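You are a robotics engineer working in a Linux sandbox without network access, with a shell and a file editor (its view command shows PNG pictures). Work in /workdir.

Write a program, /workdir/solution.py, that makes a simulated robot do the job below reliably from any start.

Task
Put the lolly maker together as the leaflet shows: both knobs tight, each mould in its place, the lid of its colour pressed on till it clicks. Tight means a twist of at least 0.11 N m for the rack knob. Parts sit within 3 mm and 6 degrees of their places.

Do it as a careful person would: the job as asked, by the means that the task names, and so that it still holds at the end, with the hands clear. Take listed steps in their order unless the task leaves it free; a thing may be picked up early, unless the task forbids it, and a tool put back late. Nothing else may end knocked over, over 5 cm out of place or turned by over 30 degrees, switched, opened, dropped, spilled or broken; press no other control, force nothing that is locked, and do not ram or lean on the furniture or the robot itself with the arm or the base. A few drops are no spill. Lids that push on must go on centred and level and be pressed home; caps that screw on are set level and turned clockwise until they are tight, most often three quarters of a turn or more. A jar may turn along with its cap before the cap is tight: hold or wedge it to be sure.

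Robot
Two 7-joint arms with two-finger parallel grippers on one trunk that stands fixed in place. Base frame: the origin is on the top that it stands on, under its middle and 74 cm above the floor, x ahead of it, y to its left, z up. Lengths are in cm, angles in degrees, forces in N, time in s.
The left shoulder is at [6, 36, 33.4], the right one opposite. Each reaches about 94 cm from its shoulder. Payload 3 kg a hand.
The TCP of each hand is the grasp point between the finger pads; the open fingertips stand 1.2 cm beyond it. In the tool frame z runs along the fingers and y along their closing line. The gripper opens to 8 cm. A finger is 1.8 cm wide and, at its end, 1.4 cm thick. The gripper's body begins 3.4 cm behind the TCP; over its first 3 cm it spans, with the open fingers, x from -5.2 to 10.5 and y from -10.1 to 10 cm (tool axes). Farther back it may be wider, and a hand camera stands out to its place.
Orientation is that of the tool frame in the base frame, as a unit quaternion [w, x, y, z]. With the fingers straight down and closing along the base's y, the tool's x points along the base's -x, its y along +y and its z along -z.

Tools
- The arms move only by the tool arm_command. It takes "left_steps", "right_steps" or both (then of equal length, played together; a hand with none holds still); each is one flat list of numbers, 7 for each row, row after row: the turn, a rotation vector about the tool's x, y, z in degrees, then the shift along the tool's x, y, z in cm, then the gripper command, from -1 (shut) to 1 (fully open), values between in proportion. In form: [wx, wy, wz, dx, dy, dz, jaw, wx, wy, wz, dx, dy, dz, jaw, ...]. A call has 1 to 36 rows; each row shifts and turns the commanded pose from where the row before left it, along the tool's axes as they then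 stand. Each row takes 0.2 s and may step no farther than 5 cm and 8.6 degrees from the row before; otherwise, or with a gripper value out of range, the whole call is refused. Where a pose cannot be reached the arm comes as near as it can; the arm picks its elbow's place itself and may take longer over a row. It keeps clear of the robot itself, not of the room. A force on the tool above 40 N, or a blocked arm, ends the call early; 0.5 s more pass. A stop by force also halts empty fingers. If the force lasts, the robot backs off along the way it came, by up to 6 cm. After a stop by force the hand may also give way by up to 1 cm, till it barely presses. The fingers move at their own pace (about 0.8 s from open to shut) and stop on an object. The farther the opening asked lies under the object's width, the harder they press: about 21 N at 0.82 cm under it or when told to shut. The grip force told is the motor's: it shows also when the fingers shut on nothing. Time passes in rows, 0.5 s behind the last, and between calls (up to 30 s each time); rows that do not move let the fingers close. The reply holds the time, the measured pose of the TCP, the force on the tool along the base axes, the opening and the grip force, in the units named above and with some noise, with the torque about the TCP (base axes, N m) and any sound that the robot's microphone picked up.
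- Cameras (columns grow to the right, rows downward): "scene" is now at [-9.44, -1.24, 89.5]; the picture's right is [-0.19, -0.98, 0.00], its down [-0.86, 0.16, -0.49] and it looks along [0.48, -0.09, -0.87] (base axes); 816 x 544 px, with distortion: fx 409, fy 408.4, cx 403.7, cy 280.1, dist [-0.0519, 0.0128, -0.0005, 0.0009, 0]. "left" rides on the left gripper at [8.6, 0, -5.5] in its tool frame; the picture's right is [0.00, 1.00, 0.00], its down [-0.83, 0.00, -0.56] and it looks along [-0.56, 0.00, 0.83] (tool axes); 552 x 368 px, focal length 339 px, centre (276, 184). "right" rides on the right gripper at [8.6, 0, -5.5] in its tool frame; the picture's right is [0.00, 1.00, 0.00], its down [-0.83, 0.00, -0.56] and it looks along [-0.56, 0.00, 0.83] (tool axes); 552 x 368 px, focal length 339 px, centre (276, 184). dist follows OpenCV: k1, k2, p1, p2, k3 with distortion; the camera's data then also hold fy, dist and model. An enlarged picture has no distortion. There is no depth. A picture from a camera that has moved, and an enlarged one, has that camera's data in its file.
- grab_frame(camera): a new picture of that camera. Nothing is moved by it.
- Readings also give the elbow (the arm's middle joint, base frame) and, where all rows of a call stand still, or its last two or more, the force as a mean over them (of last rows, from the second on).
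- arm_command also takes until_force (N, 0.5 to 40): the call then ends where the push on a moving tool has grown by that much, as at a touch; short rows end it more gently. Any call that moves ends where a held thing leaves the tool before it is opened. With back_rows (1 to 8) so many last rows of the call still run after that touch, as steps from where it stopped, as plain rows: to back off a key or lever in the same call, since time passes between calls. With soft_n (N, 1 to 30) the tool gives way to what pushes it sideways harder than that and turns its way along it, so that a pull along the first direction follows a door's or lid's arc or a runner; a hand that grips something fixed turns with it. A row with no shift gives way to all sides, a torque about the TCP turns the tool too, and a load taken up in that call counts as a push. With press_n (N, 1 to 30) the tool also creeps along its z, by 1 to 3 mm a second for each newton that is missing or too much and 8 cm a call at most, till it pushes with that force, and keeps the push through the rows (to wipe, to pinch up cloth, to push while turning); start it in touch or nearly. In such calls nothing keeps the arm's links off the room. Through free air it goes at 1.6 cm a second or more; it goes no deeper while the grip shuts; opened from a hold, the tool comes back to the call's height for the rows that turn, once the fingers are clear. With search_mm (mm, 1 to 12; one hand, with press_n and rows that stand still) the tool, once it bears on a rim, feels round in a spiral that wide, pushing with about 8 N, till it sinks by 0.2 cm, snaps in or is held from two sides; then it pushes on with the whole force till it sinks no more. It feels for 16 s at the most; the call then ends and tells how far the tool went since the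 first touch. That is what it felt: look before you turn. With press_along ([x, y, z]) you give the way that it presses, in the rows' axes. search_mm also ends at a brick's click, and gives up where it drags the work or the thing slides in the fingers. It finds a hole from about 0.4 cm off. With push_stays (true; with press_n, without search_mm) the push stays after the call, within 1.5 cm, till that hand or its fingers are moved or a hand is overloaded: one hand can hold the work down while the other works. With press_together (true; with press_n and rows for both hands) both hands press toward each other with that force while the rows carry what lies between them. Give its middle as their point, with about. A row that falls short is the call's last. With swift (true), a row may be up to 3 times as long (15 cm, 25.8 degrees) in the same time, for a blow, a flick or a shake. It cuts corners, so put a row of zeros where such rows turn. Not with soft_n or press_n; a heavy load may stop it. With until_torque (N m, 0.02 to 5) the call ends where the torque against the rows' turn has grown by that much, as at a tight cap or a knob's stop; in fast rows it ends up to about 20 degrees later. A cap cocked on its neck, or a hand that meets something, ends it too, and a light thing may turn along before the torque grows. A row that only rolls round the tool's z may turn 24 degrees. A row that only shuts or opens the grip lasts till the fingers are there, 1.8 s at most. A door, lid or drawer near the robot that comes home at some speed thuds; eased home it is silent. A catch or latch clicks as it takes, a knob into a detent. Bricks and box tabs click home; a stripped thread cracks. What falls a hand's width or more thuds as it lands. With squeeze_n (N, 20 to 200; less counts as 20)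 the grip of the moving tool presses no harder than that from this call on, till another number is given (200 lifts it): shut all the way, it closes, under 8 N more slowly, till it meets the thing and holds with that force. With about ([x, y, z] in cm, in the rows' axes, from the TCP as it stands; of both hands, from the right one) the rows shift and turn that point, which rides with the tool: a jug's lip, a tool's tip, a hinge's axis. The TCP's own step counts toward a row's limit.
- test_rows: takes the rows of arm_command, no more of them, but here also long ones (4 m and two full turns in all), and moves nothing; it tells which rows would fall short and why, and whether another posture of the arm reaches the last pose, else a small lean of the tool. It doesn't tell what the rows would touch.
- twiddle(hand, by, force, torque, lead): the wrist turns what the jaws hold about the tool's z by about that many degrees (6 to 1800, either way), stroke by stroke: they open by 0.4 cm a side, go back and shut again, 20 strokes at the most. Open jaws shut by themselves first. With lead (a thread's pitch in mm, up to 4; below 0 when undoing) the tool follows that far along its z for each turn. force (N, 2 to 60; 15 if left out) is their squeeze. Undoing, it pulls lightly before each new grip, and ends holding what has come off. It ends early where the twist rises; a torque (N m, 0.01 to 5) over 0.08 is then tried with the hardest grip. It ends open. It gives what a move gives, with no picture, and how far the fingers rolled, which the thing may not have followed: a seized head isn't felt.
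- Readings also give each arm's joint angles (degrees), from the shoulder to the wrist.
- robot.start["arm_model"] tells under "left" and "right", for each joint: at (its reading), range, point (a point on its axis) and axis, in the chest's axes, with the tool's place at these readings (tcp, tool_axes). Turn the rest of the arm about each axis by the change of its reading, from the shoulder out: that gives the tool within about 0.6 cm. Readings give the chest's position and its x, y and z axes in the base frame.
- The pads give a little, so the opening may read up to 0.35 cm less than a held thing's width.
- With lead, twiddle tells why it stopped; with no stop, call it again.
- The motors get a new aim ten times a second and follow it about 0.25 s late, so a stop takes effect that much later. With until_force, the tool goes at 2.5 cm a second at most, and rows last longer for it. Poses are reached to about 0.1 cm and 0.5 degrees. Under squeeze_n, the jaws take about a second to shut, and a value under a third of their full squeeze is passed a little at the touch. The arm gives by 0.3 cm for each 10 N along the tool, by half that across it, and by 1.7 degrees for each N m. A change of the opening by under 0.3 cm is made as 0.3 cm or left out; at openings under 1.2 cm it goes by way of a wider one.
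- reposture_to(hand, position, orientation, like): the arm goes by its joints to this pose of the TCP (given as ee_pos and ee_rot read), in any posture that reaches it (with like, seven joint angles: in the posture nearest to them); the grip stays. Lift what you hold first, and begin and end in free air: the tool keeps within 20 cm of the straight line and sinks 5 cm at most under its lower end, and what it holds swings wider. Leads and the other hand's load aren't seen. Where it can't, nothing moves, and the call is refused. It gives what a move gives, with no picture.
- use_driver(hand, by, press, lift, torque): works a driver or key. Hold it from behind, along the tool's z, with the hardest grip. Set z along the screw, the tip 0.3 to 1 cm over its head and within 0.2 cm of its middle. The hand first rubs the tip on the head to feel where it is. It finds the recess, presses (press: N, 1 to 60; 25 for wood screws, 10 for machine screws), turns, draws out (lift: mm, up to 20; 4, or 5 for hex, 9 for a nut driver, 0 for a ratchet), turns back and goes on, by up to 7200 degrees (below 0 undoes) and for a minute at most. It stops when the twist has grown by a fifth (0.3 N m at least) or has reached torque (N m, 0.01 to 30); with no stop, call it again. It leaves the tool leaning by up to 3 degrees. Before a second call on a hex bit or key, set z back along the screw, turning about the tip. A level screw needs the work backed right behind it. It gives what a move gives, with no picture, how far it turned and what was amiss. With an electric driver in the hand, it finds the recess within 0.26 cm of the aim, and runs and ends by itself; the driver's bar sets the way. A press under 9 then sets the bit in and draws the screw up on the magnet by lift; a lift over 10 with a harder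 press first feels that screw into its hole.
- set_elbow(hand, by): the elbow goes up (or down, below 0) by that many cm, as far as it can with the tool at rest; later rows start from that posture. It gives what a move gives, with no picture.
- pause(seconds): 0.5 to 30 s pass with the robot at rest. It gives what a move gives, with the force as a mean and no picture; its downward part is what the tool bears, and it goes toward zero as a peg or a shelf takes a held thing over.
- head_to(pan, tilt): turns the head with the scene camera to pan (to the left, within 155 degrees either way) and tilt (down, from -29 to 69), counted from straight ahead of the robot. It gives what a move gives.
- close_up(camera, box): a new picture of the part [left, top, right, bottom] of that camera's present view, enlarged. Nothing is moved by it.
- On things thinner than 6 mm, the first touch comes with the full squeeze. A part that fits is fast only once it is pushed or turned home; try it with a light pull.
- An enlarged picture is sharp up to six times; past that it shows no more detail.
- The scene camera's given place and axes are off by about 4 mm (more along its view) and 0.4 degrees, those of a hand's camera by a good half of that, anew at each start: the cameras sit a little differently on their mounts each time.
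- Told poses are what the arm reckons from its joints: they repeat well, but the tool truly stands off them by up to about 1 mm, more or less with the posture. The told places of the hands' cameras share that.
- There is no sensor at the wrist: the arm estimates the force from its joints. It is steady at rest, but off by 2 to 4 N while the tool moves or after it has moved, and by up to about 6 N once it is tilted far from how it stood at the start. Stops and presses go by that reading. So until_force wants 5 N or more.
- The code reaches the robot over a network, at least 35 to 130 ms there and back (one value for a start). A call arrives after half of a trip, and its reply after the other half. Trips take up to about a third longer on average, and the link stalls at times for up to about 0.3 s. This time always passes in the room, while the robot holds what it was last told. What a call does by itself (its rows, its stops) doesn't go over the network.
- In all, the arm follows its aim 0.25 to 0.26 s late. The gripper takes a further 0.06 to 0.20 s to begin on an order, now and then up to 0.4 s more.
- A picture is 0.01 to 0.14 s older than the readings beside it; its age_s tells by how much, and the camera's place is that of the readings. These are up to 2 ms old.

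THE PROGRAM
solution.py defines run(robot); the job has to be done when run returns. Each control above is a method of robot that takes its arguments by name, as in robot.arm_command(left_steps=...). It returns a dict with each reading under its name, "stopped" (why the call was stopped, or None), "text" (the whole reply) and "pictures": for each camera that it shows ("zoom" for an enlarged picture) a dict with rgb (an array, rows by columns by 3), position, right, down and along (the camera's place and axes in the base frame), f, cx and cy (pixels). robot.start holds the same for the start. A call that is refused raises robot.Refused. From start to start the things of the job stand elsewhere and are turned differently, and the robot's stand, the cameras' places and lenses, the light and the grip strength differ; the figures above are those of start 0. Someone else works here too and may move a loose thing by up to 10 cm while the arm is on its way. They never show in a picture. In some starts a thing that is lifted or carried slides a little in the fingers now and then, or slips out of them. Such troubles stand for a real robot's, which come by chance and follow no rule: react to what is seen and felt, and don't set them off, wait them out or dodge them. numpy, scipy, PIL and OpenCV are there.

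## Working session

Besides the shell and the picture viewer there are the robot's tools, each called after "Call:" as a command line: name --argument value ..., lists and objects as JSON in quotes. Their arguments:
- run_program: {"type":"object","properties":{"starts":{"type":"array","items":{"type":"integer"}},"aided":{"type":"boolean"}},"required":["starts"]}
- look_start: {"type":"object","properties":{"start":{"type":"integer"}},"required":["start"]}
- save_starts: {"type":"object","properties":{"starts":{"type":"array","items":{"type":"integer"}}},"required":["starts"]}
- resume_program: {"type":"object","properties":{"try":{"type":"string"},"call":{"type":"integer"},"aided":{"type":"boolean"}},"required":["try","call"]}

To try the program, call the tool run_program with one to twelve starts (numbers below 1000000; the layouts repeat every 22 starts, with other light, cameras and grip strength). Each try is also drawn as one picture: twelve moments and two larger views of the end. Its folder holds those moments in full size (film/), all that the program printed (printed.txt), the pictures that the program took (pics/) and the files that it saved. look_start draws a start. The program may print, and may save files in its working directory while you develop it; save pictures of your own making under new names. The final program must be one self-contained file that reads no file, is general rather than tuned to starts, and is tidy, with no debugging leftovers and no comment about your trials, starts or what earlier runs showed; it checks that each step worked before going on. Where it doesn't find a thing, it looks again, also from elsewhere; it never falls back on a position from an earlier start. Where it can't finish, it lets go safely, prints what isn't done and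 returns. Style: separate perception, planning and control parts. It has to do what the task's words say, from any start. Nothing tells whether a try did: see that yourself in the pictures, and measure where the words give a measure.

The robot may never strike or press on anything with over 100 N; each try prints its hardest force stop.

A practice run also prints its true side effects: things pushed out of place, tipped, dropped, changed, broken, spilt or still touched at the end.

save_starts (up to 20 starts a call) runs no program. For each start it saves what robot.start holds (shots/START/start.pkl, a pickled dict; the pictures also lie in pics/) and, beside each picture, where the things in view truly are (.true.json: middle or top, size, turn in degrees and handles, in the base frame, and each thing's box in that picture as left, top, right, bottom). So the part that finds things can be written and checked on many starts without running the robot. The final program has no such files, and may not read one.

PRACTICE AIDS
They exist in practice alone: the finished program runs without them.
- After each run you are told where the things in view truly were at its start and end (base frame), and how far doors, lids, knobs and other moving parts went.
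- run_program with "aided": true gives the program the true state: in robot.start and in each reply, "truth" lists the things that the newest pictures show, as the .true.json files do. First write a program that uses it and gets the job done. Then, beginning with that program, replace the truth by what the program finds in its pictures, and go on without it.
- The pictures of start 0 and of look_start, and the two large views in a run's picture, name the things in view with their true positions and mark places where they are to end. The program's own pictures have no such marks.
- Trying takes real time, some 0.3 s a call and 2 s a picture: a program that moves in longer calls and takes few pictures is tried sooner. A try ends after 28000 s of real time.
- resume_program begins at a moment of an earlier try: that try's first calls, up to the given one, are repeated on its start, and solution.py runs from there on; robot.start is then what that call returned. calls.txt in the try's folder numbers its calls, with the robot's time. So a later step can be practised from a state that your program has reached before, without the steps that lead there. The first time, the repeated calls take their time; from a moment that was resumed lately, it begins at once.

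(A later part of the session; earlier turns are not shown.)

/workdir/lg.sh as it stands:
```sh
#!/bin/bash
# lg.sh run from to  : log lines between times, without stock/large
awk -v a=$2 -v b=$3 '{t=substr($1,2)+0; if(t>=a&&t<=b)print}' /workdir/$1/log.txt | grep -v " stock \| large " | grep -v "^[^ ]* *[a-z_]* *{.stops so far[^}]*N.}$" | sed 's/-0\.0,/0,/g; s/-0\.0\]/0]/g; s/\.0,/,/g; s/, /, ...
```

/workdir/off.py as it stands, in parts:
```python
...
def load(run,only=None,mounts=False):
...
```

```bash
cd /workdir; sed -n 205,245p runs/042_start227/log.txt | cut -c1-260; echo; awk '{print}' runs/042_start227/calls.txt | awk '$0 ~ /./' | sed -n 1,3p | cut -c1-200
```

```text
[493]     rolled 2.46 [-0.04, -0.05, -0.03] [-0.3, 1.8, -0.5] [1.3, 2.2, 0.5] -0.11 [13.0, 16.0, 30.0, 151.0, -28.0, 17.0, 8.0]
[494]     rolled 2.46 [-0.03, -0.06, -0.04] [-1.8, 1.1, 1.0] [1.3, 2.0, 0.3] -0.02 [17.0, 15.0, 27.0, 151.0, -24.0, 17.0, 24.0]
[494]     rolled 2.46 [-0.03, -0.06, -0.04] [-1.7, 0.5, 0.2] [1.3, 2.1, 0.5] -0.07 [21.0, 15.0, 24.0, 151.0, -21.0, 16.0, 40.0]
[495]     rolled 2.46 [-0.03, -0.06, -0.05] [-1.7, 1.2, -0.1] [1.3, 2.2, 0.5] -0.01 [23.0, 15.0, 22.0, 151.0, -19.0, 16.0, 57.0]
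[496]     rolled 2.46 [-0.03, -0.05, -0.05] [-0.7, -0.3, 1.0] [1.5, 2.1, 0.5] -0.07 [27.0, 14.0, 19.0, 151.0, -16.0, 16.0, 72.0]
[501]   closed right gap 2.46 for 2.64 force [0.7, 0.1, 1.0]
[501]     rolled 2.46 [-0.05, -0.06, -0.02] [-0.6, -0.3, 0.8] [1.2, 2.1, 0.4] -0.01 [-14.0, 26.0, 54.0, 148.0, -54.0, 26.0, -108.0]
[502]     rolled 2.46 [-0.05, -0.05, -0.02] [-1.8, 0.7, 0.6] [1.4, 2.2, 0.3] -0.04 [-11.0, 24.0, 51.0, 148.0, -50.0, 25.0, -92.0]
[503]     rolled 2.46 [-0.04, -0.05, -0.03] [-0.9, 1.9, 0.1] [1.2, 2.2, 0.3] -0.05 [-8.0, 22.0, 48.0, 148.0, -47.0, 23.0, -77.0]
[504]     rolled 2.46 [-0.03, -0.06, -0.03] [-0.7, 0.2, 2.0] [1.3, 2.0, 0.3] -0.08 [-4.0, 21.0, 45.0, 149.0, -43.0, 22.0, -61.0]
[505]     rolled 2.46 [-0.03, -0.06, -0.03] [-1.2, 0.5, 0.7] [1.5, 2.3, 0.4] -0.09 [-0.0, 20.0, 42.0, 149.0, -40.0, 20.0, -46.0]
[506]     rolled 2.46 [-0.03, -0.04, -0.04] [-2.7, 0.8, 4.5] [1.6, 2.3, 0.3] 0.02 [3.0, 18.0, 39.0, 150.0, -36.0, 19.0, -30.0]
[506]     rolled 2.46 [-0.05, -0.03, -0.04] [-0.9, 1.6, 0.3] [1.8, 2.1, 0.3] 0.23 [7.0, 17.0, 36.0, 150.0, -33.0, 19.0, -15.0]
[507]     rolled 2.57 [-0.06, -0.01, -0.07] [-0.9, 1.5, 0.0] [2.1, 1.6, 0.8] 0.03 [11.0, 16.0, 32.0, 150.0, -29.0, 18.0, 0.0]
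[511]   closed right gap 2.57 for 2.64 force [-1.7, 0.7, 0.8]
[514]   closed right gap 2.61 for 2.64 force [-0.3, 2.1, 0.0]
[517]   closed right gap 2.46 for 2.64 force [-0.9, -1.9, 1.6]
[518]     rolled 2.61 [-0.04, -0.02, -0.09] [-0.6, 0.2, 1.0] [1.7, 1.8, 0.1] 0.24 [-21.0, 32.0, 60.0, 146.0, -62.0, 32.0, -149.0]
[521]   stand [-0.06, -0.0, 0.0] 0.51 sup 0.93 0.38
[521]   seated knob [-0.0, 0.0, 0.05] tilt 0.16 sup 0.94 0.79
[525] STEP the right knob
[525] pick knob [85.68, 17.08, 0.96] tilt 22.01 left place -36 2.64 4.84 cost 7.28 [17.61, 59.36, -8.76, 58.63, 17.15, 50.57, -33.55]
[541]   confirm knob [85.68, 17.08, 0.96] shift 0.03 sup 0.95 1.0 share 0.82
[541]      joint [85.63, 17.11, 1.07] tilt 24.25 sup 0.97
[546]   advance left short [-0.04, -0.04, -0.02] force [0.3, 1.0, -1.6]
[547]   closed left gap 2.61 for 2.64 force [0.4, 1.1, -1.4]
[549]     arm_command STOP stopped in row 9 (left hand): the held thing left the tool 
[549] TROUBLE the knob slipped out of the left hand 
[551]     reposture_to   {'heard': 'thud, thud'}
[563]   stand [0.05, -0.03, 0.0] -0.19 sup 0.96 0.85
[563]   large holders [71.46, 22.7, 0.0] 45.0 0.41999998688697815 -> [71.41, 22.61, 0.0] 45.01 0.86 0.48
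[563]   large holders [71.46, 22.7, 0.0] -135.0 0.33000001311302185 -> [71.4, 22.61, 0.0] -134.98 0.82 0.48
[563]   large tray [26.96, -21.8, 0.0] 45.0 0.46000000834465027 -> [26.56, -21.98, 0.0] 44.97 1.0 0.92
[563]   stock holders [71.28, 22.62, 0.0] tilt 0.0 head 45.0
[563]   stock tray [71.28, 22.62, 0.0] tilt 0.0 head 45.0
[563]   stock tray [26.83, -21.93, 0.01] tilt 0.0 head 45.04
[563]   stock red mould [28.08, -24.94, 4.1] tilt 0.0 head 7.5
[563]   stock red mould [29.41, -39.65, 3.29] tilt 0.0 head 4.75
[563]   stock red lid [65.99, 27.93, 5.43] tilt 0.0 head 165.42
[563]   stock red lid [74.42, 19.63, 3.04] tilt 115.19 head -171.4
[563]   stock yellow mould [44.56, -30.02, 1.53] tilt 85.6 head -32.36

1 2.1 s reposture_to
2 3.6 s reposture_to
3 5.1 s reposture_to
```

```bash
cd /workdir; cat src/25_grips.py
```

```text
# ======================================================================
# Planning: grips and ways to them
# ======================================================================

# What a grip is good for: putting the thing in its place, passing it to the other hand, or only moving it.
PLACE, PASS, MOVE = "place", "pass", "move"
DETOUR = {PLACE: 2.0, PASS: 6.0, MOVE: 14.0}
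AWKWARD = 26.0    # a pick that costs more than this is made only if nothing better can be had
NEAR_FOOT = 20.0    # nearer than this to an arm's foot, the robot's own body is easily in the way


@dataclass(eq=False)
class Grip:
    """A way to hold a thing."""
    use: str
    tool: Pose      # in the thing's frame
    width: float
    gap: float      # the opening on the way there
    cost: float
    lean: float = 0.0
    skew: Pose = HOME    # how far the hand comes askew; the pads square the thing up as they close

    @property
    def holds(self):
        """The thing's pose in the closed hand."""
        return self.skew @ self.tool.inverse()


def grips_across(use, site, width, leans, spares, backs=(0.0,), cost=0.0, per_degree=0.0):
    """Grips that close across a thing's axis, at the height site(lean), from all round."""
    return [Grip(use, Pose((0, 0, site(lean)), pointing_down(roll, lean)) @ Pose((0, 0, -back)), width, width + spare,
                 cost + abs(lean) / 14 * (use == PLACE) + (abs(lean) - leans[0]) * per_degree
                 + spares[0] - spare + 2.5 * back, lean)
            for lean in sorted({*leans, *(-lean for lean in leans)})
            for roll in range(0, 360, 15) for spare in spares for back in backs]


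def tips_at(height):
    """The site at which the lowest corner of a leaning finger comes down to the height."""
    return lambda lean: height + FINGERTIP * np.cos(np.radians(lean)) + 0.9 * abs(np.sin(np.radians(lean)))


def grips_along(radius, z, width, gaps, nods=(0,), twists=(0,), cost=1.0):
    """Grips that close along a thing's axis, for a thing that lies in a narrow place."""
    grips = []
    for roll, side, gap, nod, twist in itertools.product(range(0, 360, 15), (-90, 90), gaps, nods, twists):
        square = Pose(direction(roll) * radius + z * Z, turn(Z, roll) @ turn(Y, -90) @ turn(Z, side))
        skew = Pose(R=turn(X, nod) @ turn(Z, twist))
        extra = (abs(nod) + abs(twist)) / 20 + gaps[0] - gap
        grips.append(Grip(MOVE, square @ skew, width, gap, cost + extra, skew=skew))
    return grips


def grips_askew(grips):
    """The same grips, turned round the upright of a thing that lies on its side, for where nothing else has room."""
    askew = []
    for grip, angle in itertools.product(grips, (-44, -32, -20, 20, 32, 44)):
        skew = Pose(R=turn(unit(grip.tool.axis * (1, 1, 0)) @ grip.tool.R, angle))
        askew.append(replace(grip, tool=grip.tool @ skew, skew=skew, gap=grip.gap + abs(angle) / 15,
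                             cost=grip.cost + abs(angle) / 10))
    return askew


SIDEWAYS = (85, 100, 115, 130, 145, 160, 180)
GRIPS = {
    "rack": [Grip(PLACE, Pose((x, y, z), pointing_down(yaw, lean)), 2.68, 4.2,
                  abs(lean) / 7 + (yaw * y < 0) + 12 * (z - 0.9), lean)
             for x in (-2.8, 2.8) for y in (-2.9, 2.9) for yaw in (-90, 90) for lean in (0, -10, 10, -20, 20)
             for z in (0.9, 1.4, 1.6)],
    "knob": [*grips_across(PLACE, tips_at(0.25), KNOB_WIDTH, (0, 8, 16, 26, 36, 48), (2.2, 1.2), (0.0, 0.3)),
             # To turn a fallen knob up, the hand leans one way to take it and the other way to set it down.
             *grips_across(MOVE, lambda lean: 0.9, KNOB_WIDTH, (45, 60, 75, 90), (2.2, 1.2), (0.3, 0.6, 0.9),
                           per_degree=0.15),
             *grips_across(MOVE, lambda lean: KNOB_HEIGHT - tips_at(0.25)(180 - lean), KNOB_WIDTH, (135, 150, 180),
                           (2.2, 1.2), (0.0, 0.3), per_degree=0.15)],
    "mould": [*grips_across(PLACE, tips_at(4.5), 3.35, (0, 10, 20, 32), (2.0, 1.1)),
              *grips_across(PLACE, lambda lean: 5.6, 3.35, (45, 58), (2.0, 1.1), (0.0, 0.3), 4.0),
              *grips_across(PASS, lambda lean: 1.7, 2.8, SIDEWAYS, (2.2, 1.2), (0.1, 0.45)),
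              *grips_across(MOVE, lambda lean: 4.0, 3.1, (45, 58, 72, 85), (2.2, 1.2), (0.0, 0.4)),
              *grips_askew(grips_across(MOVE, lambda lean: 1.8, 3.1, (115, 130), (1.2,), (0.3, 0.6))),
              *grips_askew(grips_across(MOVE, lambda lean: 1.8, 3.1, (135,), (1.2,), (1.0,), 6.0)),
              *grips_askew(grips_across(MOVE, lambda lean: 4.4, 3.5, (45, 60), (1.2,), (0.6,))),
              *grips_along(1.45, MOULD_HEIGHT / 2, MOULD_HEIGHT, (8.0,))],
    "lid": [*grips_across(PLACE, tips_at(0.95), 1.45, (0, 10, 20, 32), (2.2, 1.2)),
            *grips_across(PASS, lambda lean: -3.2, 0.5, SIDEWAYS, (2.4, 1.4)),
            *grips_across(PASS, lambda lean: -4.2, 0.5, SIDEWAYS, (2.4, 1.4), (0.0, 0.5), 1.0),
            *grips_across(PASS, lambda lean: -2.3, 0.5, SIDEWAYS[:4], (2.4, 1.4), (0.0, 0.6), 1.0),
            *grips_across(PASS, lambda lean: -0.15, 4.2, SIDEWAYS[:3], (1.6, 1.0), cost=4.0),
            *grips_across(MOVE, lambda lean: 2.4, 1.45, (45, 60, 75, 90, 105), (2.0, 1.0), (0.0, 0.5)),
            *grips_along(2.2, -0.1, 1.0, (3.0, 2.4), (0, -12, 12, -24, 24), (0, -20, 20)),
            *grips_along(2.65, -0.05, 0.7, (2.8,), (0, -12, 12, -20, 20), (0, -20, 20), 3.0)],
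}
FINGER_POINTS = np.vstack([box.surface(0.7) for box in finger_boxes(1e-3)])
BODY_POINTS = np.vstack([box.surface(1.3) for box in HAND_BODY])
HAND_POINTS = np.vstack([FINGER_POINTS, BODY_POINTS[BODY_POINTS[:, 2] > -9]])
HAND_SIDES = np.outer(np.sign(HAND_POINTS[:, 1]) * (np.arange(len(HAND_POINTS)) < len(FINGER_POINTS)), Y)


def squeeze_cost(tools, gaps, way, solids, floors):
    """What it costs that the open hand passes near things on its way to each pose; infinite if it would touch."""
    points = np.array([tool(HAND_POINTS + gap / 2 * HAND_SIDES) for tool, gap in zip(tools, gaps)])
    room = np.where(points[..., 2].min(1) > 0.08, 1.0, 0.0)
    for back in (0, 0.7, 1.5, 2.5, 4, 6):
        alive = np.flatnonzero(room > 0.15)
        if len(alive):
            passing = points[alive] + back * way
            room[alive] = (np.minimum(room[alive], distance_to(solids, passing, 1.0).min(1))
                           * (distance_to(floors, passing, 0.5).min(1) > 0.08))
    return np.where(room > 0.15, 1.2 / np.maximum(room, 0.1) - 1.2, np.inf)


def tool_for(held, target):
    """The tool pose that puts a held thing at the target, or a little over it if the fingers would meet the rack."""
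    tool = target @ held.pose.inverse()
    lack = RACK_TOP + 0.2 - tool(FINGER_POINTS)[:, 2].min()
    return tool if held.kind == "rack" else tool.shifted(np.clip(lack, 0, 0.7) * Z)


@dataclass
class Reach:
    """How one hand gets to a pose: it travels to the posture q and goes straight on from there."""
    hand: str
    index: int
    tool: Pose
    gap: float
    way: np.ndarray
    q: np.ndarray
    cost: float
    grip: Grip = None


def cheapest(choices):
    return min((choice for choice in choices if choice), key=lambda choice: choice.cost, default=None)


class Planner:
    """Chooses grips, and poses for putting things down and for passing them from hand to hand."""

    def __init__(self, motion):
        self.motion, self.world, self.arms = motion, motion.world, motion.arms

    def from_feet(self, points):
        """How far the points lie from the nearer of the two arms' feet."""
        return np.min([norm((points - chain.shoulder)[..., :2]) for chain in self.arms.chains.values()], 0)

    def reach(self, hand, tools, gaps, costs, things, way=Z, load=None, other_q=None, extra=None):
        """The cheapest way for a hand to any of the tool poses, or None.

        The hand comes against the direction way, with the load if there is one. The other arm is
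        parked, or stands at other_q; extra(reach) gives any further cost of a way.
        """
        floors = [thing for thing in things if thing.kind == "tray" or (thing.kind == "rack" and thing.fast)]
        solids, floors = solids_of(thing for thing in things if thing not in floors), solids_of(floors)
        solids += self.world.keep_out
        if other_q is not None:
            other = other_hand(hand)
            solids += hand_boxes(self.arms.chains[other].pose(other_q), self.arms.gap(other))
        space = self.motion.space(hand, Motion.PARKED if other_q is None else other_q, load)
        costs = np.array(costs, float)
        for batch in np.array_split(np.arange(len(tools)), len(tools) // 200 + 1) if len(tools) else ():
            costs[batch] += squeeze_cost([tools[k] for k in batch], np.take(gaps, batch), way, solids, floors)
        order, best = [k for k in np.argsort(costs, kind="stable") if np.isfinite(costs[k])], None
        while order and not (best and best.cost < costs[order[0]] + 2.5):
            batch, order = order[:40], order[40:]
            index, q, effort = space.postures([tools[k] for k in batch], self.arms.joints(hand), travelling=False)
            if not len(q):
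                continue
            index, (hover, cramp) = np.take(batch, index), self._hover(space, q, way)
            for cost, k, q in sorted(zip(costs[index] + effort + cramp, index, hover), key=lambda entry: entry[0]):
                if cost >= (best.cost if best else np.inf):
                    break
                reach = Reach(hand, k, tools[k], gaps[k], way, q, cost)
                reach.cost += extra(reach) if extra else 0.0
                best = cheapest([best, np.isfinite(reach.cost) and reach])
        return best

    @staticmethod
    def _hover(space, q, way):
        """Backs each posture away until the arm has room to travel, or as far as it can; and what that costs."""
        hover, cost = q.copy(), np.full(len(q), np.inf)
        lack, follows = np.full(len(q), 5.0), np.ones(len(q), bool)
        for _ in range(7):
            q, solved = space.chain.shifted(q, np.minimum(lack, 5)[:, None] * way)
            (room, height), margin = space.rooms(q), space.chain.margin(q)
            follows &= solved & (space.rooms(q, travelling=False)[0] > 1.0)
            lack = np.maximum(2.5 - np.minimum(room, height), 0)
            now = np.where(follows & (room > 1.2) & (margin > 2.5), lack + 8 / (margin + 1) + space.shunning(q), np.inf)
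            hover[now < cost], cost = q[now < cost], np.minimum(now, cost)
            if (lack * follows).max() < 0.3:
                break
        return hover, cost

    def pick(self, thing, seat=None, shunned=()):
        """The way to the best grip on a loose thing that is to go to the seat, or just elsewhere; or None."""
        frame = thing.pose if thing.kind == "rack" else axis_pose(thing.pose.p, thing.pose.axis)
        grips = [grip for grip in GRIPS[thing.kind] if (frame.R @ grip.tool.axis)[2] < -0.62]
        tools = [frame @ grip.tool for grip in grips]
        costs = [grip.cost + DETOUR[grip.use] + (grip.use != PLACE) * angle_between(tool.axis, -Z) / 15
                 + 4 * abs(tool.R[2, 1]) + 3 * sum(norm(tool.R - old.R).max() < 0.4 for old in shunned)
                 for grip, tool in zip(grips, tools)]
        things = self.world.others(thing) + [thing] * (thing.kind != "rack")
        placings = {}

        @cache
        def is_out_of_reach(hand, index):
            return self.from_feet(tools[index].p) < NEAR_FOOT and self.arms.would_meet_itself(hand, tools[index])

        def further_cost(reach):
            return np.inf if is_out_of_reach(reach.hand, reach.index) else placing_cost(reach.hand, grips[reach.index])

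        def placing_cost(hand, grip):
            if grip.use != PLACE or not grip.lean or seat is None:
                return 0.0
            key = hand, grip if thing.kind == "rack" else grip.lean
            if key not in placings:
                placings[key] = self.place(hand, thing.at(grip.holds), seat, grip.width, without=thing)
            return min(placings[key].cost - DETOUR[PLACE] if placings[key] else np.inf, DETOUR[MOVE])

        def along(way):
            swept = thing.pose(SKIN[thing.kind]) + np.arange(9)[:, None, None] * way
            room = distance_to(solids_of(self.world.others(thing)), swept, 0.3).min(1)
            cost = (8 * (room.min() < room[0] - 0.3)
                    + 2 * (way[2] < 1) * max(9 - self.world.table.room(thing.centre + 12 * way), 3))
            return cheapest(self.reach(hand, tools, [grip.gap for grip in grips], np.add(costs, cost), things, way,
                                       extra=further_cost) for hand in HANDS)

        best = along(Z)
        if not best or best.cost > AWKWARD:
            best = cheapest([best, *(along(direction(heading, 35)) for heading in range(0, 360, 60))])
        return best and replace(best, grip=grips[best.index])

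    def in_the_way(self, thing, limit):
        """The loose things that bar the grip which would serve if the thing lay alone, if it costs under the limit."""
        alone = copy.copy(self.motion)
        alone.world = copy.copy(self.world)
        alone.world.loose = [thing]
        reach = Planner(alone).pick(thing)
        if not reach or reach.cost > limit:
            return []
        swept = [box for back in (0, 3, 6) for box in hand_boxes(reach.tool.shifted(back * reach.way), reach.gap)]
        rooms = {other: distance_to(swept, other.pose(SKIN[other.kind])).min()
                 for other in self.world.loose if other is not thing}
        return [other for other, room in rooms.items() if room < np.clip(min(rooms.values()) + 0.1, 0.2, 5)]

    def place(self, hand, held, seat, width, without=None):
        """The way to bring a held thing to its seat on the stand, turned as suits the hand; or None."""
        rolls = (0, 180) if held.kind == "rack" else range(0, 360, 10)
        spares = (1.5,) if held.kind == "rack" else (1.4, 0.8)
        choices = [(tool_for(held, self.world.stand.pose @ seat @ flat_pose(0, 0, 0, roll)), width + spare,
                    spares[0] - spare) for roll in rolls for spare in spares]
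        return self.reach(hand, *zip(*choices), self.world.others(without), load=held)

    def free_spots(self, radius, solids):
        """The spots on the table or a tray that leave room for this radius; the handiest first, with costs."""
        world = self.world
        spots = world.table.grid(3, 8)
        inside = np.max([np.full(len(spots), -99.0)] + [(TRAY_HALF - np.abs(tray.pose.local(spots)[:, :2])).min(1)
                                                        for tray in world.fixtures if tray.kind == "tray"], 0)
        spots[:, 2] = TRAY_TOP * (inside > 0)
        low, high = (distance_to(solids, spots + z * Z, 20) for z in (0.5, 7))
        from_feet = self.from_feet(spots)
        costs = ((np.maximum(radius + 6 - low, 0) + np.maximum(13 - high, 0)) / 2 + 5 * (inside > 0)
                 + norm(spots - world.stand.pose.p) / 12 + np.maximum(30 - np.minimum(norm(spots), from_feet), 0) / 3)
        free = [k for k in np.argsort(costs) if low[k] > radius + 1.5 and abs(inside[k]) > radius + 1
                and spots[k, 0] > 12 and from_feet[k] > NEAR_FOOT]
        return spots[free], costs[free]

    @staticmethod
    def stances(held):
        """The tool's turns, with their costs, that put a held thing down upright or else level."""
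        axis = held.pose.axis
        if held.kind == "knob":    # it drops onto the nearest of its faces and its side
            rots = [pointing_down(0, pitch) for pitch in range(-50, 51, 5)]
            tilts = [angle_between(rot @ axis, Z) for rot in rots]
            rots = [(rot, abs((tilt + 45) % 90 - 45) / 5 + 10 * round(tilt / 90)) for rot, tilt in zip(rots, tilts)
                    if tilt < 42 or abs((tilt + 45) % 90 - 45) < 22]
        else:
            rots = [(pointing_down(0) @ righting, cost) for righting, cost in (
                (swing(axis, -Z), 7 * (held.kind == "lid")), (np.eye(3), 4),
                (swing(axis, axis * (1, 1, 0)), 1 if held.kind == "mould" else 9))]
        return [(turn(Z, yaw) @ rot, cost) for yaw in range(0, 360, 45) for rot, cost in rots if rot[2, 2] < -0.5]

    def set_down(self, hand, held, width):
        """The way to put a held thing on a free spot, or None."""
        things, skin = self.world.others(), held.pose(SKIN[held.kind])
        solids = solids_of(thing for thing in things if thing.kind != "tray") + MAST + self.world.keep_out

        def resting(rot):
            lowest = min((skin @ rot[2]).min(), (FINGER_POINTS @ rot[2]).min() - 0.2)
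            return Pose(-(rot @ held.centre) * (1, 1, 0) - lowest * Z, rot)

        poses = [(resting(rot), cost) for rot, cost in self.stances(held)]
        spots, costs = self.free_spots(min(norm(skin - held.centre).max(), 6.0), solids)
        for first in range(0, len(spots), 24):
            choices = [(pose.shifted(spots[k]), width + 1.5, costs[k] + cost)
                       for k in range(len(spots))[first:first + 24:2] for pose, cost in poses
                       if distance_to(solids, pose(skin[::5]) + spots[k], 2).min() > 1]
            reach = choices and self.reach(hand, *zip(*choices), things, load=held)
            if reach:
                return reach
        return None

    def take_over(self, giver, giver_q):
        """The way for the other hand to take what the giver holds, or None."""
        held = self.world.held[giver]
        thing = held.at(self.arms.chains[giver].pose(giver_q) @ held.pose)
        grips = [grip for grip in GRIPS[thing.kind] if grip.use == PLACE and not grip.lean]
        choices = [(thing.pose @ grip.tool, grip.gap, grip.cost) for grip in grips]
        best = self.reach(other_hand(giver), *zip(*choices), self.world.others() + [thing], thing.pose.axis,
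                          other_q=giver_q)
        return best and replace(best, grip=grips[best.index])

    def meeting(self, giver):
        """The posture in which the giver offers its thing to the other hand, or None."""
        world, chains, held = self.world, self.arms.chains, self.world.held[giver]
        across = unit(chains[other_hand(giver)].shoulder - chains[giver].shoulder)
        middle = (chains["left"].shoulder + chains["right"].shoulder) / 2 * (1, 1, 0)
        tools, costs = [], []
        for ahead, aside, height, yaw, pitch in itertools.product((38, 46), (-5, 5), (7, 11, 16), range(0, 360, 30),
                                                                  (0, -20, 20, -40, 40, -60, 60, -80, 80)):
            rot = pointing_down(yaw, pitch)
            axis, place = rot @ held.pose.axis, middle + vec(ahead, aside, world.ceiling + height)
            if axis[2] > -0.1 and axis @ across > 0.6 * norm(axis[:2]):
                tools.append(Pose(place - rot @ held.centre, rot))
                costs.append(height / 5 + (abs(pitch) / 60) ** 2 + (angle_between(axis, Z) / 60) ** 2 - axis @ across
                             + max(12 - world.table.room(place), 0) / 4)
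        if not tools:
            return None
        order, offers = np.argsort(costs)[:160], []
        for cost, q in self.motion.choices(giver, [tools[k] for k in order], np.take(costs, order))[:30]:
            found = len(offers) < 5 and self.take_over(giver, q)
            if found:
                offers.append((cost + found.cost, q))
        return min(offers, key=lambda offer: offer[0])[1] if offers else None

    def at_stand(self, hand, at, yaws, gap, **options):
        """The way for an empty hand, fingers down, to a point of the stand."""
        tools = [self.world.stand.pose @ Pose(at, pointing_down(yaw)) for yaw in yaws]
        return self.reach(hand, tools, [gap] * len(tools), [0.0] * len(tools), self.world.others(), **options)

    def to_knob(self, hand, at, holder_q):
        """The way for a hand to a knob, with room for its wrist to roll, while the other arm holds the stand."""
        chain = self.arms.chains[hand]
        middle = (chain.low[6] + chain.high[6]) / 2
        return self.at_stand(hand, at, range(0, 360, 60), 4.4, other_q=holder_q,
                             extra=lambda reach: (abs(reach.q[6] - middle) / 60) ** 2)

    def to_hold(self, lug, at):
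        """The way for one hand to hold the stand by a lug, such that the other can get to the knob; or None."""
        def knob_cost(hold):
            chain = self.arms.chains[hold.hand]
            holding = chain.shifted(hold.q, hold.tool.p - chain.pose(hold.q).p)[0][0]
            reach = self.to_knob(other_hand(hold.hand), at, holding)
            return reach.cost if reach else np.inf

        choices = [(self.world.stand.pose @ Pose(lug, pointing_down(180 * (lug[0] > 0), -lean)), 4.2, lean / 8)
                   for lean in (0, 12, 24)]
        return cheapest(self.reach(hand, *zip(*choices), self.world.others(), extra=knob_cost) for hand in HANDS)
```

```bash
cd /workdir; grep -n " 54[0-9]\.\| 55[0-3]\." runs/042_start227/calls.txt | cut -c1-200; ls runs/042_start227/k | tail -3; ls runs/042_start227/film; python - <<'E'
import pickle
t=pickle.load(open('runs/042_start227/truth.pkl','rb')); print(type(t), len(t) if t else t)
E
cat _v.py
```

```text
408:408 540.9 s arm_command
409:409 541.0 s close_up
410:410 542.9 s arm_command
411:411 545.5 s arm_command
412:412 546.7 s arm_command
413:413 548.8 s arm_command
414:414 550.6 s reposture_to
415:415 551.4 s arm_command
416:416 551.5 s grab_frame
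368.pkl
369.pkl
370.pkl
00_0s.png
01_73s.png
02_143s.png
03_302s.png
04_564s.png
05_760s.png
06_1021s.png
07_1391s.png
08_1770s.png
09_2020s.png
10_2242s.png
11_2536s.png
<class 'NoneType'> None
from off import *
import sys
run,t0,t1=sys.argv[1],float(sys.argv[2]),float(sys.argv[3])
V=at(run,t0,t1)
print([(v.n,round(v.t),v.tag,v.camera.name if hasattr(v,'camera') else '') for v in V])
save('a.png',[pic(v) for v in V[:int(sys.argv[4]) if len(sys.argv)>4 else 6]],3,0.9)
```

```bash
cd /workdir; python _v.py runs/042_start227 530 562 6
```

```text
[(55, 541, 'confirm', 'left'), (56, 551, 'survey', 'left'), (57, 557, 'survey', 'left')]
```

View /workdir/a.png

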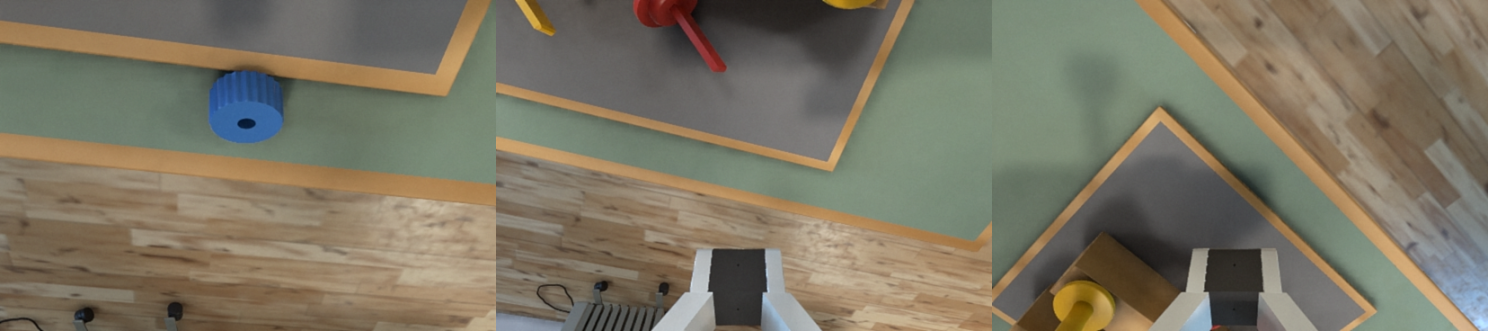

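```bash
cd /workdir; for d in runs/0{27,29,34,35,36,40,42}_*; do [ -f $d/log.txt ] || continue; echo "$d: $(grep -h 'TROUBLE' $d/log.txt | cut -c1-70 | sed 's/TROUBLE //' | head -5 | tr '\n' ';' | cut -c1-250)"; done
```

```text
runs/027_start100: 
runs/027_start88: [477] the knob is not down and tight ;
runs/027_start94: [1344] the yellow lid slipped out of the left hand ;
runs/027_start96: [1012] the left hand has missed the yellow mould ;
runs/027_start97: [495] the knob is not down and tight ;
runs/027_start98: [503] there is no grip on any knob for it ;
runs/027_start99: [314] there is no way to the knob ;[344] there is no way to the knob ;[378] there is no way to the knob ;[408] there is no way to the knob ;[438] there is no way to the knob ;
runs/029_start101: [1142] the yellow lid does not click ;[1217] there is no grip on any lid for it ;[1238] there is no grip on any lid for it ;[1264] there is no grip on any lid for it ;[1290] there is no grip on any lid for it ;
runs/029_start102: [810] the red mould slipped out of the left hand ;[1205] the yellow mould sits too high ;
runs/029_start103: 
runs/029_start104: 
runs/029_start105: [1138] the stand is not where it was ;
runs/029_start106: 
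runs/029_start121: [565] the stand is not where it was ;[1003] there is no grip on any mould for it ;[1010] there is no grip on any mould for it ;[1010] there is no grip on any mould for it ;[1010] there is no grip on any mould for it ;
runs/034_start107: [567] the left hand has missed the knob ;[732] no knob for it is to be found ;[943] no knob for it is to be found ;[1185] no knob for it is to be found ;[1400] no knob for it is to be found ;
runs/034_start108: [461] the right hand has missed the knob ;[655] no knob for it is to be found ;[712] the left hand has missed the knob ;[942] the left hand has missed the knob ;[1046] the left hand has missed the knob ;
runs/034_start114: 
runs/034_start117: 
runs/034_start123: [505] the right hand has missed the knob ;[510] looking the left arm met something on its way ;[526] the left hand is stopped on its way in ;[614] no rack for it is to be found ;[695] there is no grip on any knob for it ;
runs/034_start124: [469] the right hand has missed the knob ;[752] the left hand has missed the knob ;[796] no knob for it is to be found ;[997] the left hand has missed the knob ;
runs/034_start143: [422] the right hand has missed the knob ;[484] the left hand is stopped on its way in ;[522] the left hand is stopped on its way in ;[559] the left hand is stopped on its way in ;[605] the stand is not where it was ;
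runs/035_start129: [521] the knob does not sit at the right height ;[1145] the parts have been moved about too often ;
runs/035_start130: 
runs/035_start131: 
runs/035_start133: 
runs/035_start134: [549] the stand is not where it was ;
runs/035_start145: 
runs/035_start165: [328] the knob does not sit at the right height ;[398] the left hand is stopped on its way in ;[685] there is no grip on any knob for it ;[717] there is no grip on any knob for it ;[763] there is no grip on the knob ;
runs/036_start151: 
runs/036_start154: [355] the left hand has missed the knob ;[559] the stand is not where it was ;
runs/036_start157: [473] the left hand is stopped on its way in ;[511] the left hand is stopped on its way in ;[699] the left hand is stopped on its way in ;[733] the left hand is stopped on its way in ;[768] the left hand is stopped on its way in ;
runs/036_start160: [474] no knob for it is to be found ;[490] no knob for it is to be found ;
runs/036_start168: [635] the left hand is stopped on its way in ;[671] the knob slipped out of the left hand ;
runs/036_start187: 
runs/040_start200: [529] the right hand has missed the knob ;
runs/040_start203: [499] the stand is not where it was ;
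runs/040_start209: [991] the left hand is stopped on its way in ;[1009] no mould for it is to be got at ;[1036] no mould for it is to be got at ;[1065] no mould for it is to be got at ;[1098] no mould for it is to be got at ;
runs/040_start210: 
runs/040_start214: [249] the rack slipped out of the left hand ;[898] the yellow mould slipped out of the right hand ;
runs/040_start217: 
runs/040_start219: [520] the left hand has missed the knob ;
runs/042_start220: 
runs/042_start223: 
runs/042_start224: 
runs/042_start226: 
runs/042_start227: [549] the knob slipped out of the left hand ;[576] no knob for it is to be found ;[769] no knob for it is to be found ;[993] no knob for it is to be found ;[1224] no knob for it is to be found ;
runs/042_start231: 
runs/042_start234: [274] the left hand has missed the knob ;
```

```bash
cd /workdir; ./lg.sh runs/042_start234 170 345 200 | grep -v rolled | head -70; grep -n "40 N\|STOP" runs/042_start234/log.txt | grep -v "as was asked" | head
```

```text
[188] stand [0.01,0.03,-0.01] -0.04 sup 0.97 0.69
[188] rack [22.34,-15.58,1.72] 0.0 0.9
[188] mounted 0 loose 15
[188] STEP the rack
[217] stand [0.03,0.04,0.0] -0.05 sup 0.88 0.56
[217] pick rack [22.34,-15.58,1.72] tilt 0.0 left place 0 2.68 4.2 cost 4.39 [2.83,29.71,66.18,134.26,-43.23,41.45,-124.19]
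[222] confirm rack [22.34,-15.58,1.72] shift 0.02 sup 0.99 0.74 share 0.35
[222] joint [22.36,-15.59,1.78] tilt 0.0 sup 0.89
[227] advance left short [-0.05,-0.06,0.03] force [1.6,1.5,2.8]
[229] closed left gap 2.65 for 2.68 force [1.7,1.4,3.5]
[232] held [0.01,0,-0.18] [-0.07,0.85,0.01] sup 0.97 0.26 gap 2.65
[232] STEP the rack
[232] place left [47.24,9.72,4.77] tilt 0.86 4.18 cost 1.18 [-41.23,31.35,71.64,136.02,-46.03,44.11,-171.88]
[237] stand [0,0,0.0] 0.0 sup 0.0 0.0
[237] stand [-0.27,-0.14,0.0] 0.12 sup 0.88 0.65
[237] held [0.04,0.01,0.04] [-0.15,-0.12,-0.05] sup 0.92 0.26 gap 2.65
[241] advance left short [0.03,-0.04,0.04] force [2.4,2.1,0.4]
[241] stand [0,0,0.0] 0.0 sup 0.0 0.0
[241] stand [-0.22,-0.15,0.0] 0.15 sup 0.95 0.55
[241] held [0,0,0.01] [0.05,0.16,-0.07] sup 0.94 0.26 gap 2.65
[249] sunk [0.08,-0.03,0.04] force [1.3,0.4,3.0]
[252] stand [0.01,-0.02,0.0] -0.34 sup 0.56 0.54
[252] seated rack [-0.02,0.04,0.05] tilt 0.45 sup 0.98 0.7
[252] STEP the left knob
[252] pick knob [65.99,12.68,1.55] tilt 0.0 left place 16 2.64 4.84 cost 4.33 [7.25,38,20.11,93.45,-25.43,65.09,-28.51]
[263] confirm knob [65.99,12.68,1.55] shift 0.05 sup 0.95 0.91 share 0.55
[263] joint [66,12.67,1.55] tilt 0.0 sup 0.96
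[269] advance left short [-0.02,0.02,0.01] force [1.7,0.6,1.8]
[270] closed left gap 0.0 for 2.64 force [1.7,0.7,1.6]
[274] TROUBLE the left hand has missed the knob 
[285] stand [-0.04,-0.06,0] 0.02 sup 0.95 0.9
[285] mounted 1 loose 14
[285] STEP the left knob
[285] pick knob [71.82,8.67,1.55] tilt 0.0 left place 0 2.64 4.84 cost 3.3 [25.41,41.61,-3.58,86.5,3.01,51.98,-20.36]
[298] confirm knob [71.82,8.67,1.55] shift 0.04 sup 1.0 1.0 share 0.79
[298] joint [71.8,8.71,1.56] tilt 0.0 sup 1.0
[306] advance left short [0.03,-0.03,0.04] force [1.7,0.1,2.3]
[308] closed left gap 2.46 for 2.64 force [2.6,0.7,2.4]
[311] held [0.02,0,-0.09] [0.03,-0.49,0] sup 1.0 0.55 gap 2.46
[311] STEP the left knob
[311] place left [37.42,-0.21,6.21] tilt 0.49 4.04 cost 1.7 [-27.39,28.69,73.37,138.91,-44.63,40.88,-141.53]
[319] stand [0.04,0.11,0.0] -0.19 sup 0.95 0.46
[319] held [-0.03,0,-0.01] [0.03,0.91,0] sup 0.96 0.55 gap 2.46
[323] advance left short [0.04,0.01,-0.03] force [0.9,1.3,2.2]
[323] stand [-0.01,0.05,0.0] -0.02 sup 0.93 0.33
[323] held [-0.01,0,-0.07] [0.04,-0.72,0] sup 0.97 0.55 gap 2.46
[327] STOP row 7 (left hand): force 
[327] sunk [0.02,-0.06,1.08] force [1.6,1.4,3.7]
[328] STOP row 4 (left hand): force 
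[328] sunk [0.04,0.04,1.16] force [1.3,-0.2,2.5]
[330] coaxed {} [0.02,-0.06,-0.1] force [2.2,-1.3,6.6]
250:[518]     arm_command STOP stopped in row 1 (left hand): the force on the tool passed its limit at 40 N (the readings are from after the stop) 
```

```bash
cd /workdir; ./lg.sh runs/042_start234 500 560 200 | grep -v rolled | head -40; grep -n " 51[5-9]\." runs/042_start234/calls.txt
```

```text
[509] closed right gap 2.44 for 2.64 force [-0.8,0.7,-0.6]
[518] STOP row 1 (left hand): the force on the tool passed its limit at 40 N (the readings are from after the stop) 
[519] closed right gap 2.5 for 2.64 force [0.5,-0.5,-0.8]
[521] closed right gap 2.45 for 2.64 force [-1.5,-0.1,0.7]
[526] stand [-0.11,-0.05,0.01] 0.59 sup 0.48 0.66
[526] seated knob [-0.02,0,0.12] tilt 0.25 sup 0.82 0.65
[530] STEP the right knob
[530] pick knob [80.7,24.19,1.55] tilt 0.0 left place 8 2.64 4.84 cost 4.42 [16.75,59.04,-13.88,54.91,10.93,75.1,-13.0]
[544] confirm knob [80.7,24.19,1.55] shift 0.06 sup 1.0 0.98 share 0.81
[544] joint [80.66,24.22,1.55] tilt 0.0 sup 0.99
[550] advance left short [-0.01,-0.01,0.01] force [1.6,-0.1,2.5]
[551] closed left gap 2.55 for 2.64 force [1.5,-0.1,1.6]
[554] held [0.03,0,-0.03] [0.01,-0.29,0] sup 0.97 0.58 gap 2.55
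[554] STEP the right knob
[554] place left [55.57,11.43,6.33] tilt 8.29 4.04 cost 1.19 [27.6,19.8,-0.9,120.04,-1.62,48.32,-9.35]
[560] stand [0.05,0.12,0] -0.88 sup 0.89 0.4
[560] held [0.02,0,-0.01] [0,0.11,0] sup 0.98 0.58 gap 2.55
399:399 515.2 s arm_command
400:400 516.0 s arm_command
401:401 516.9 s arm_command
402:402 517.6 s arm_command
403:403 518.6 s arm_command
404:404 519.5 s arm_command
```

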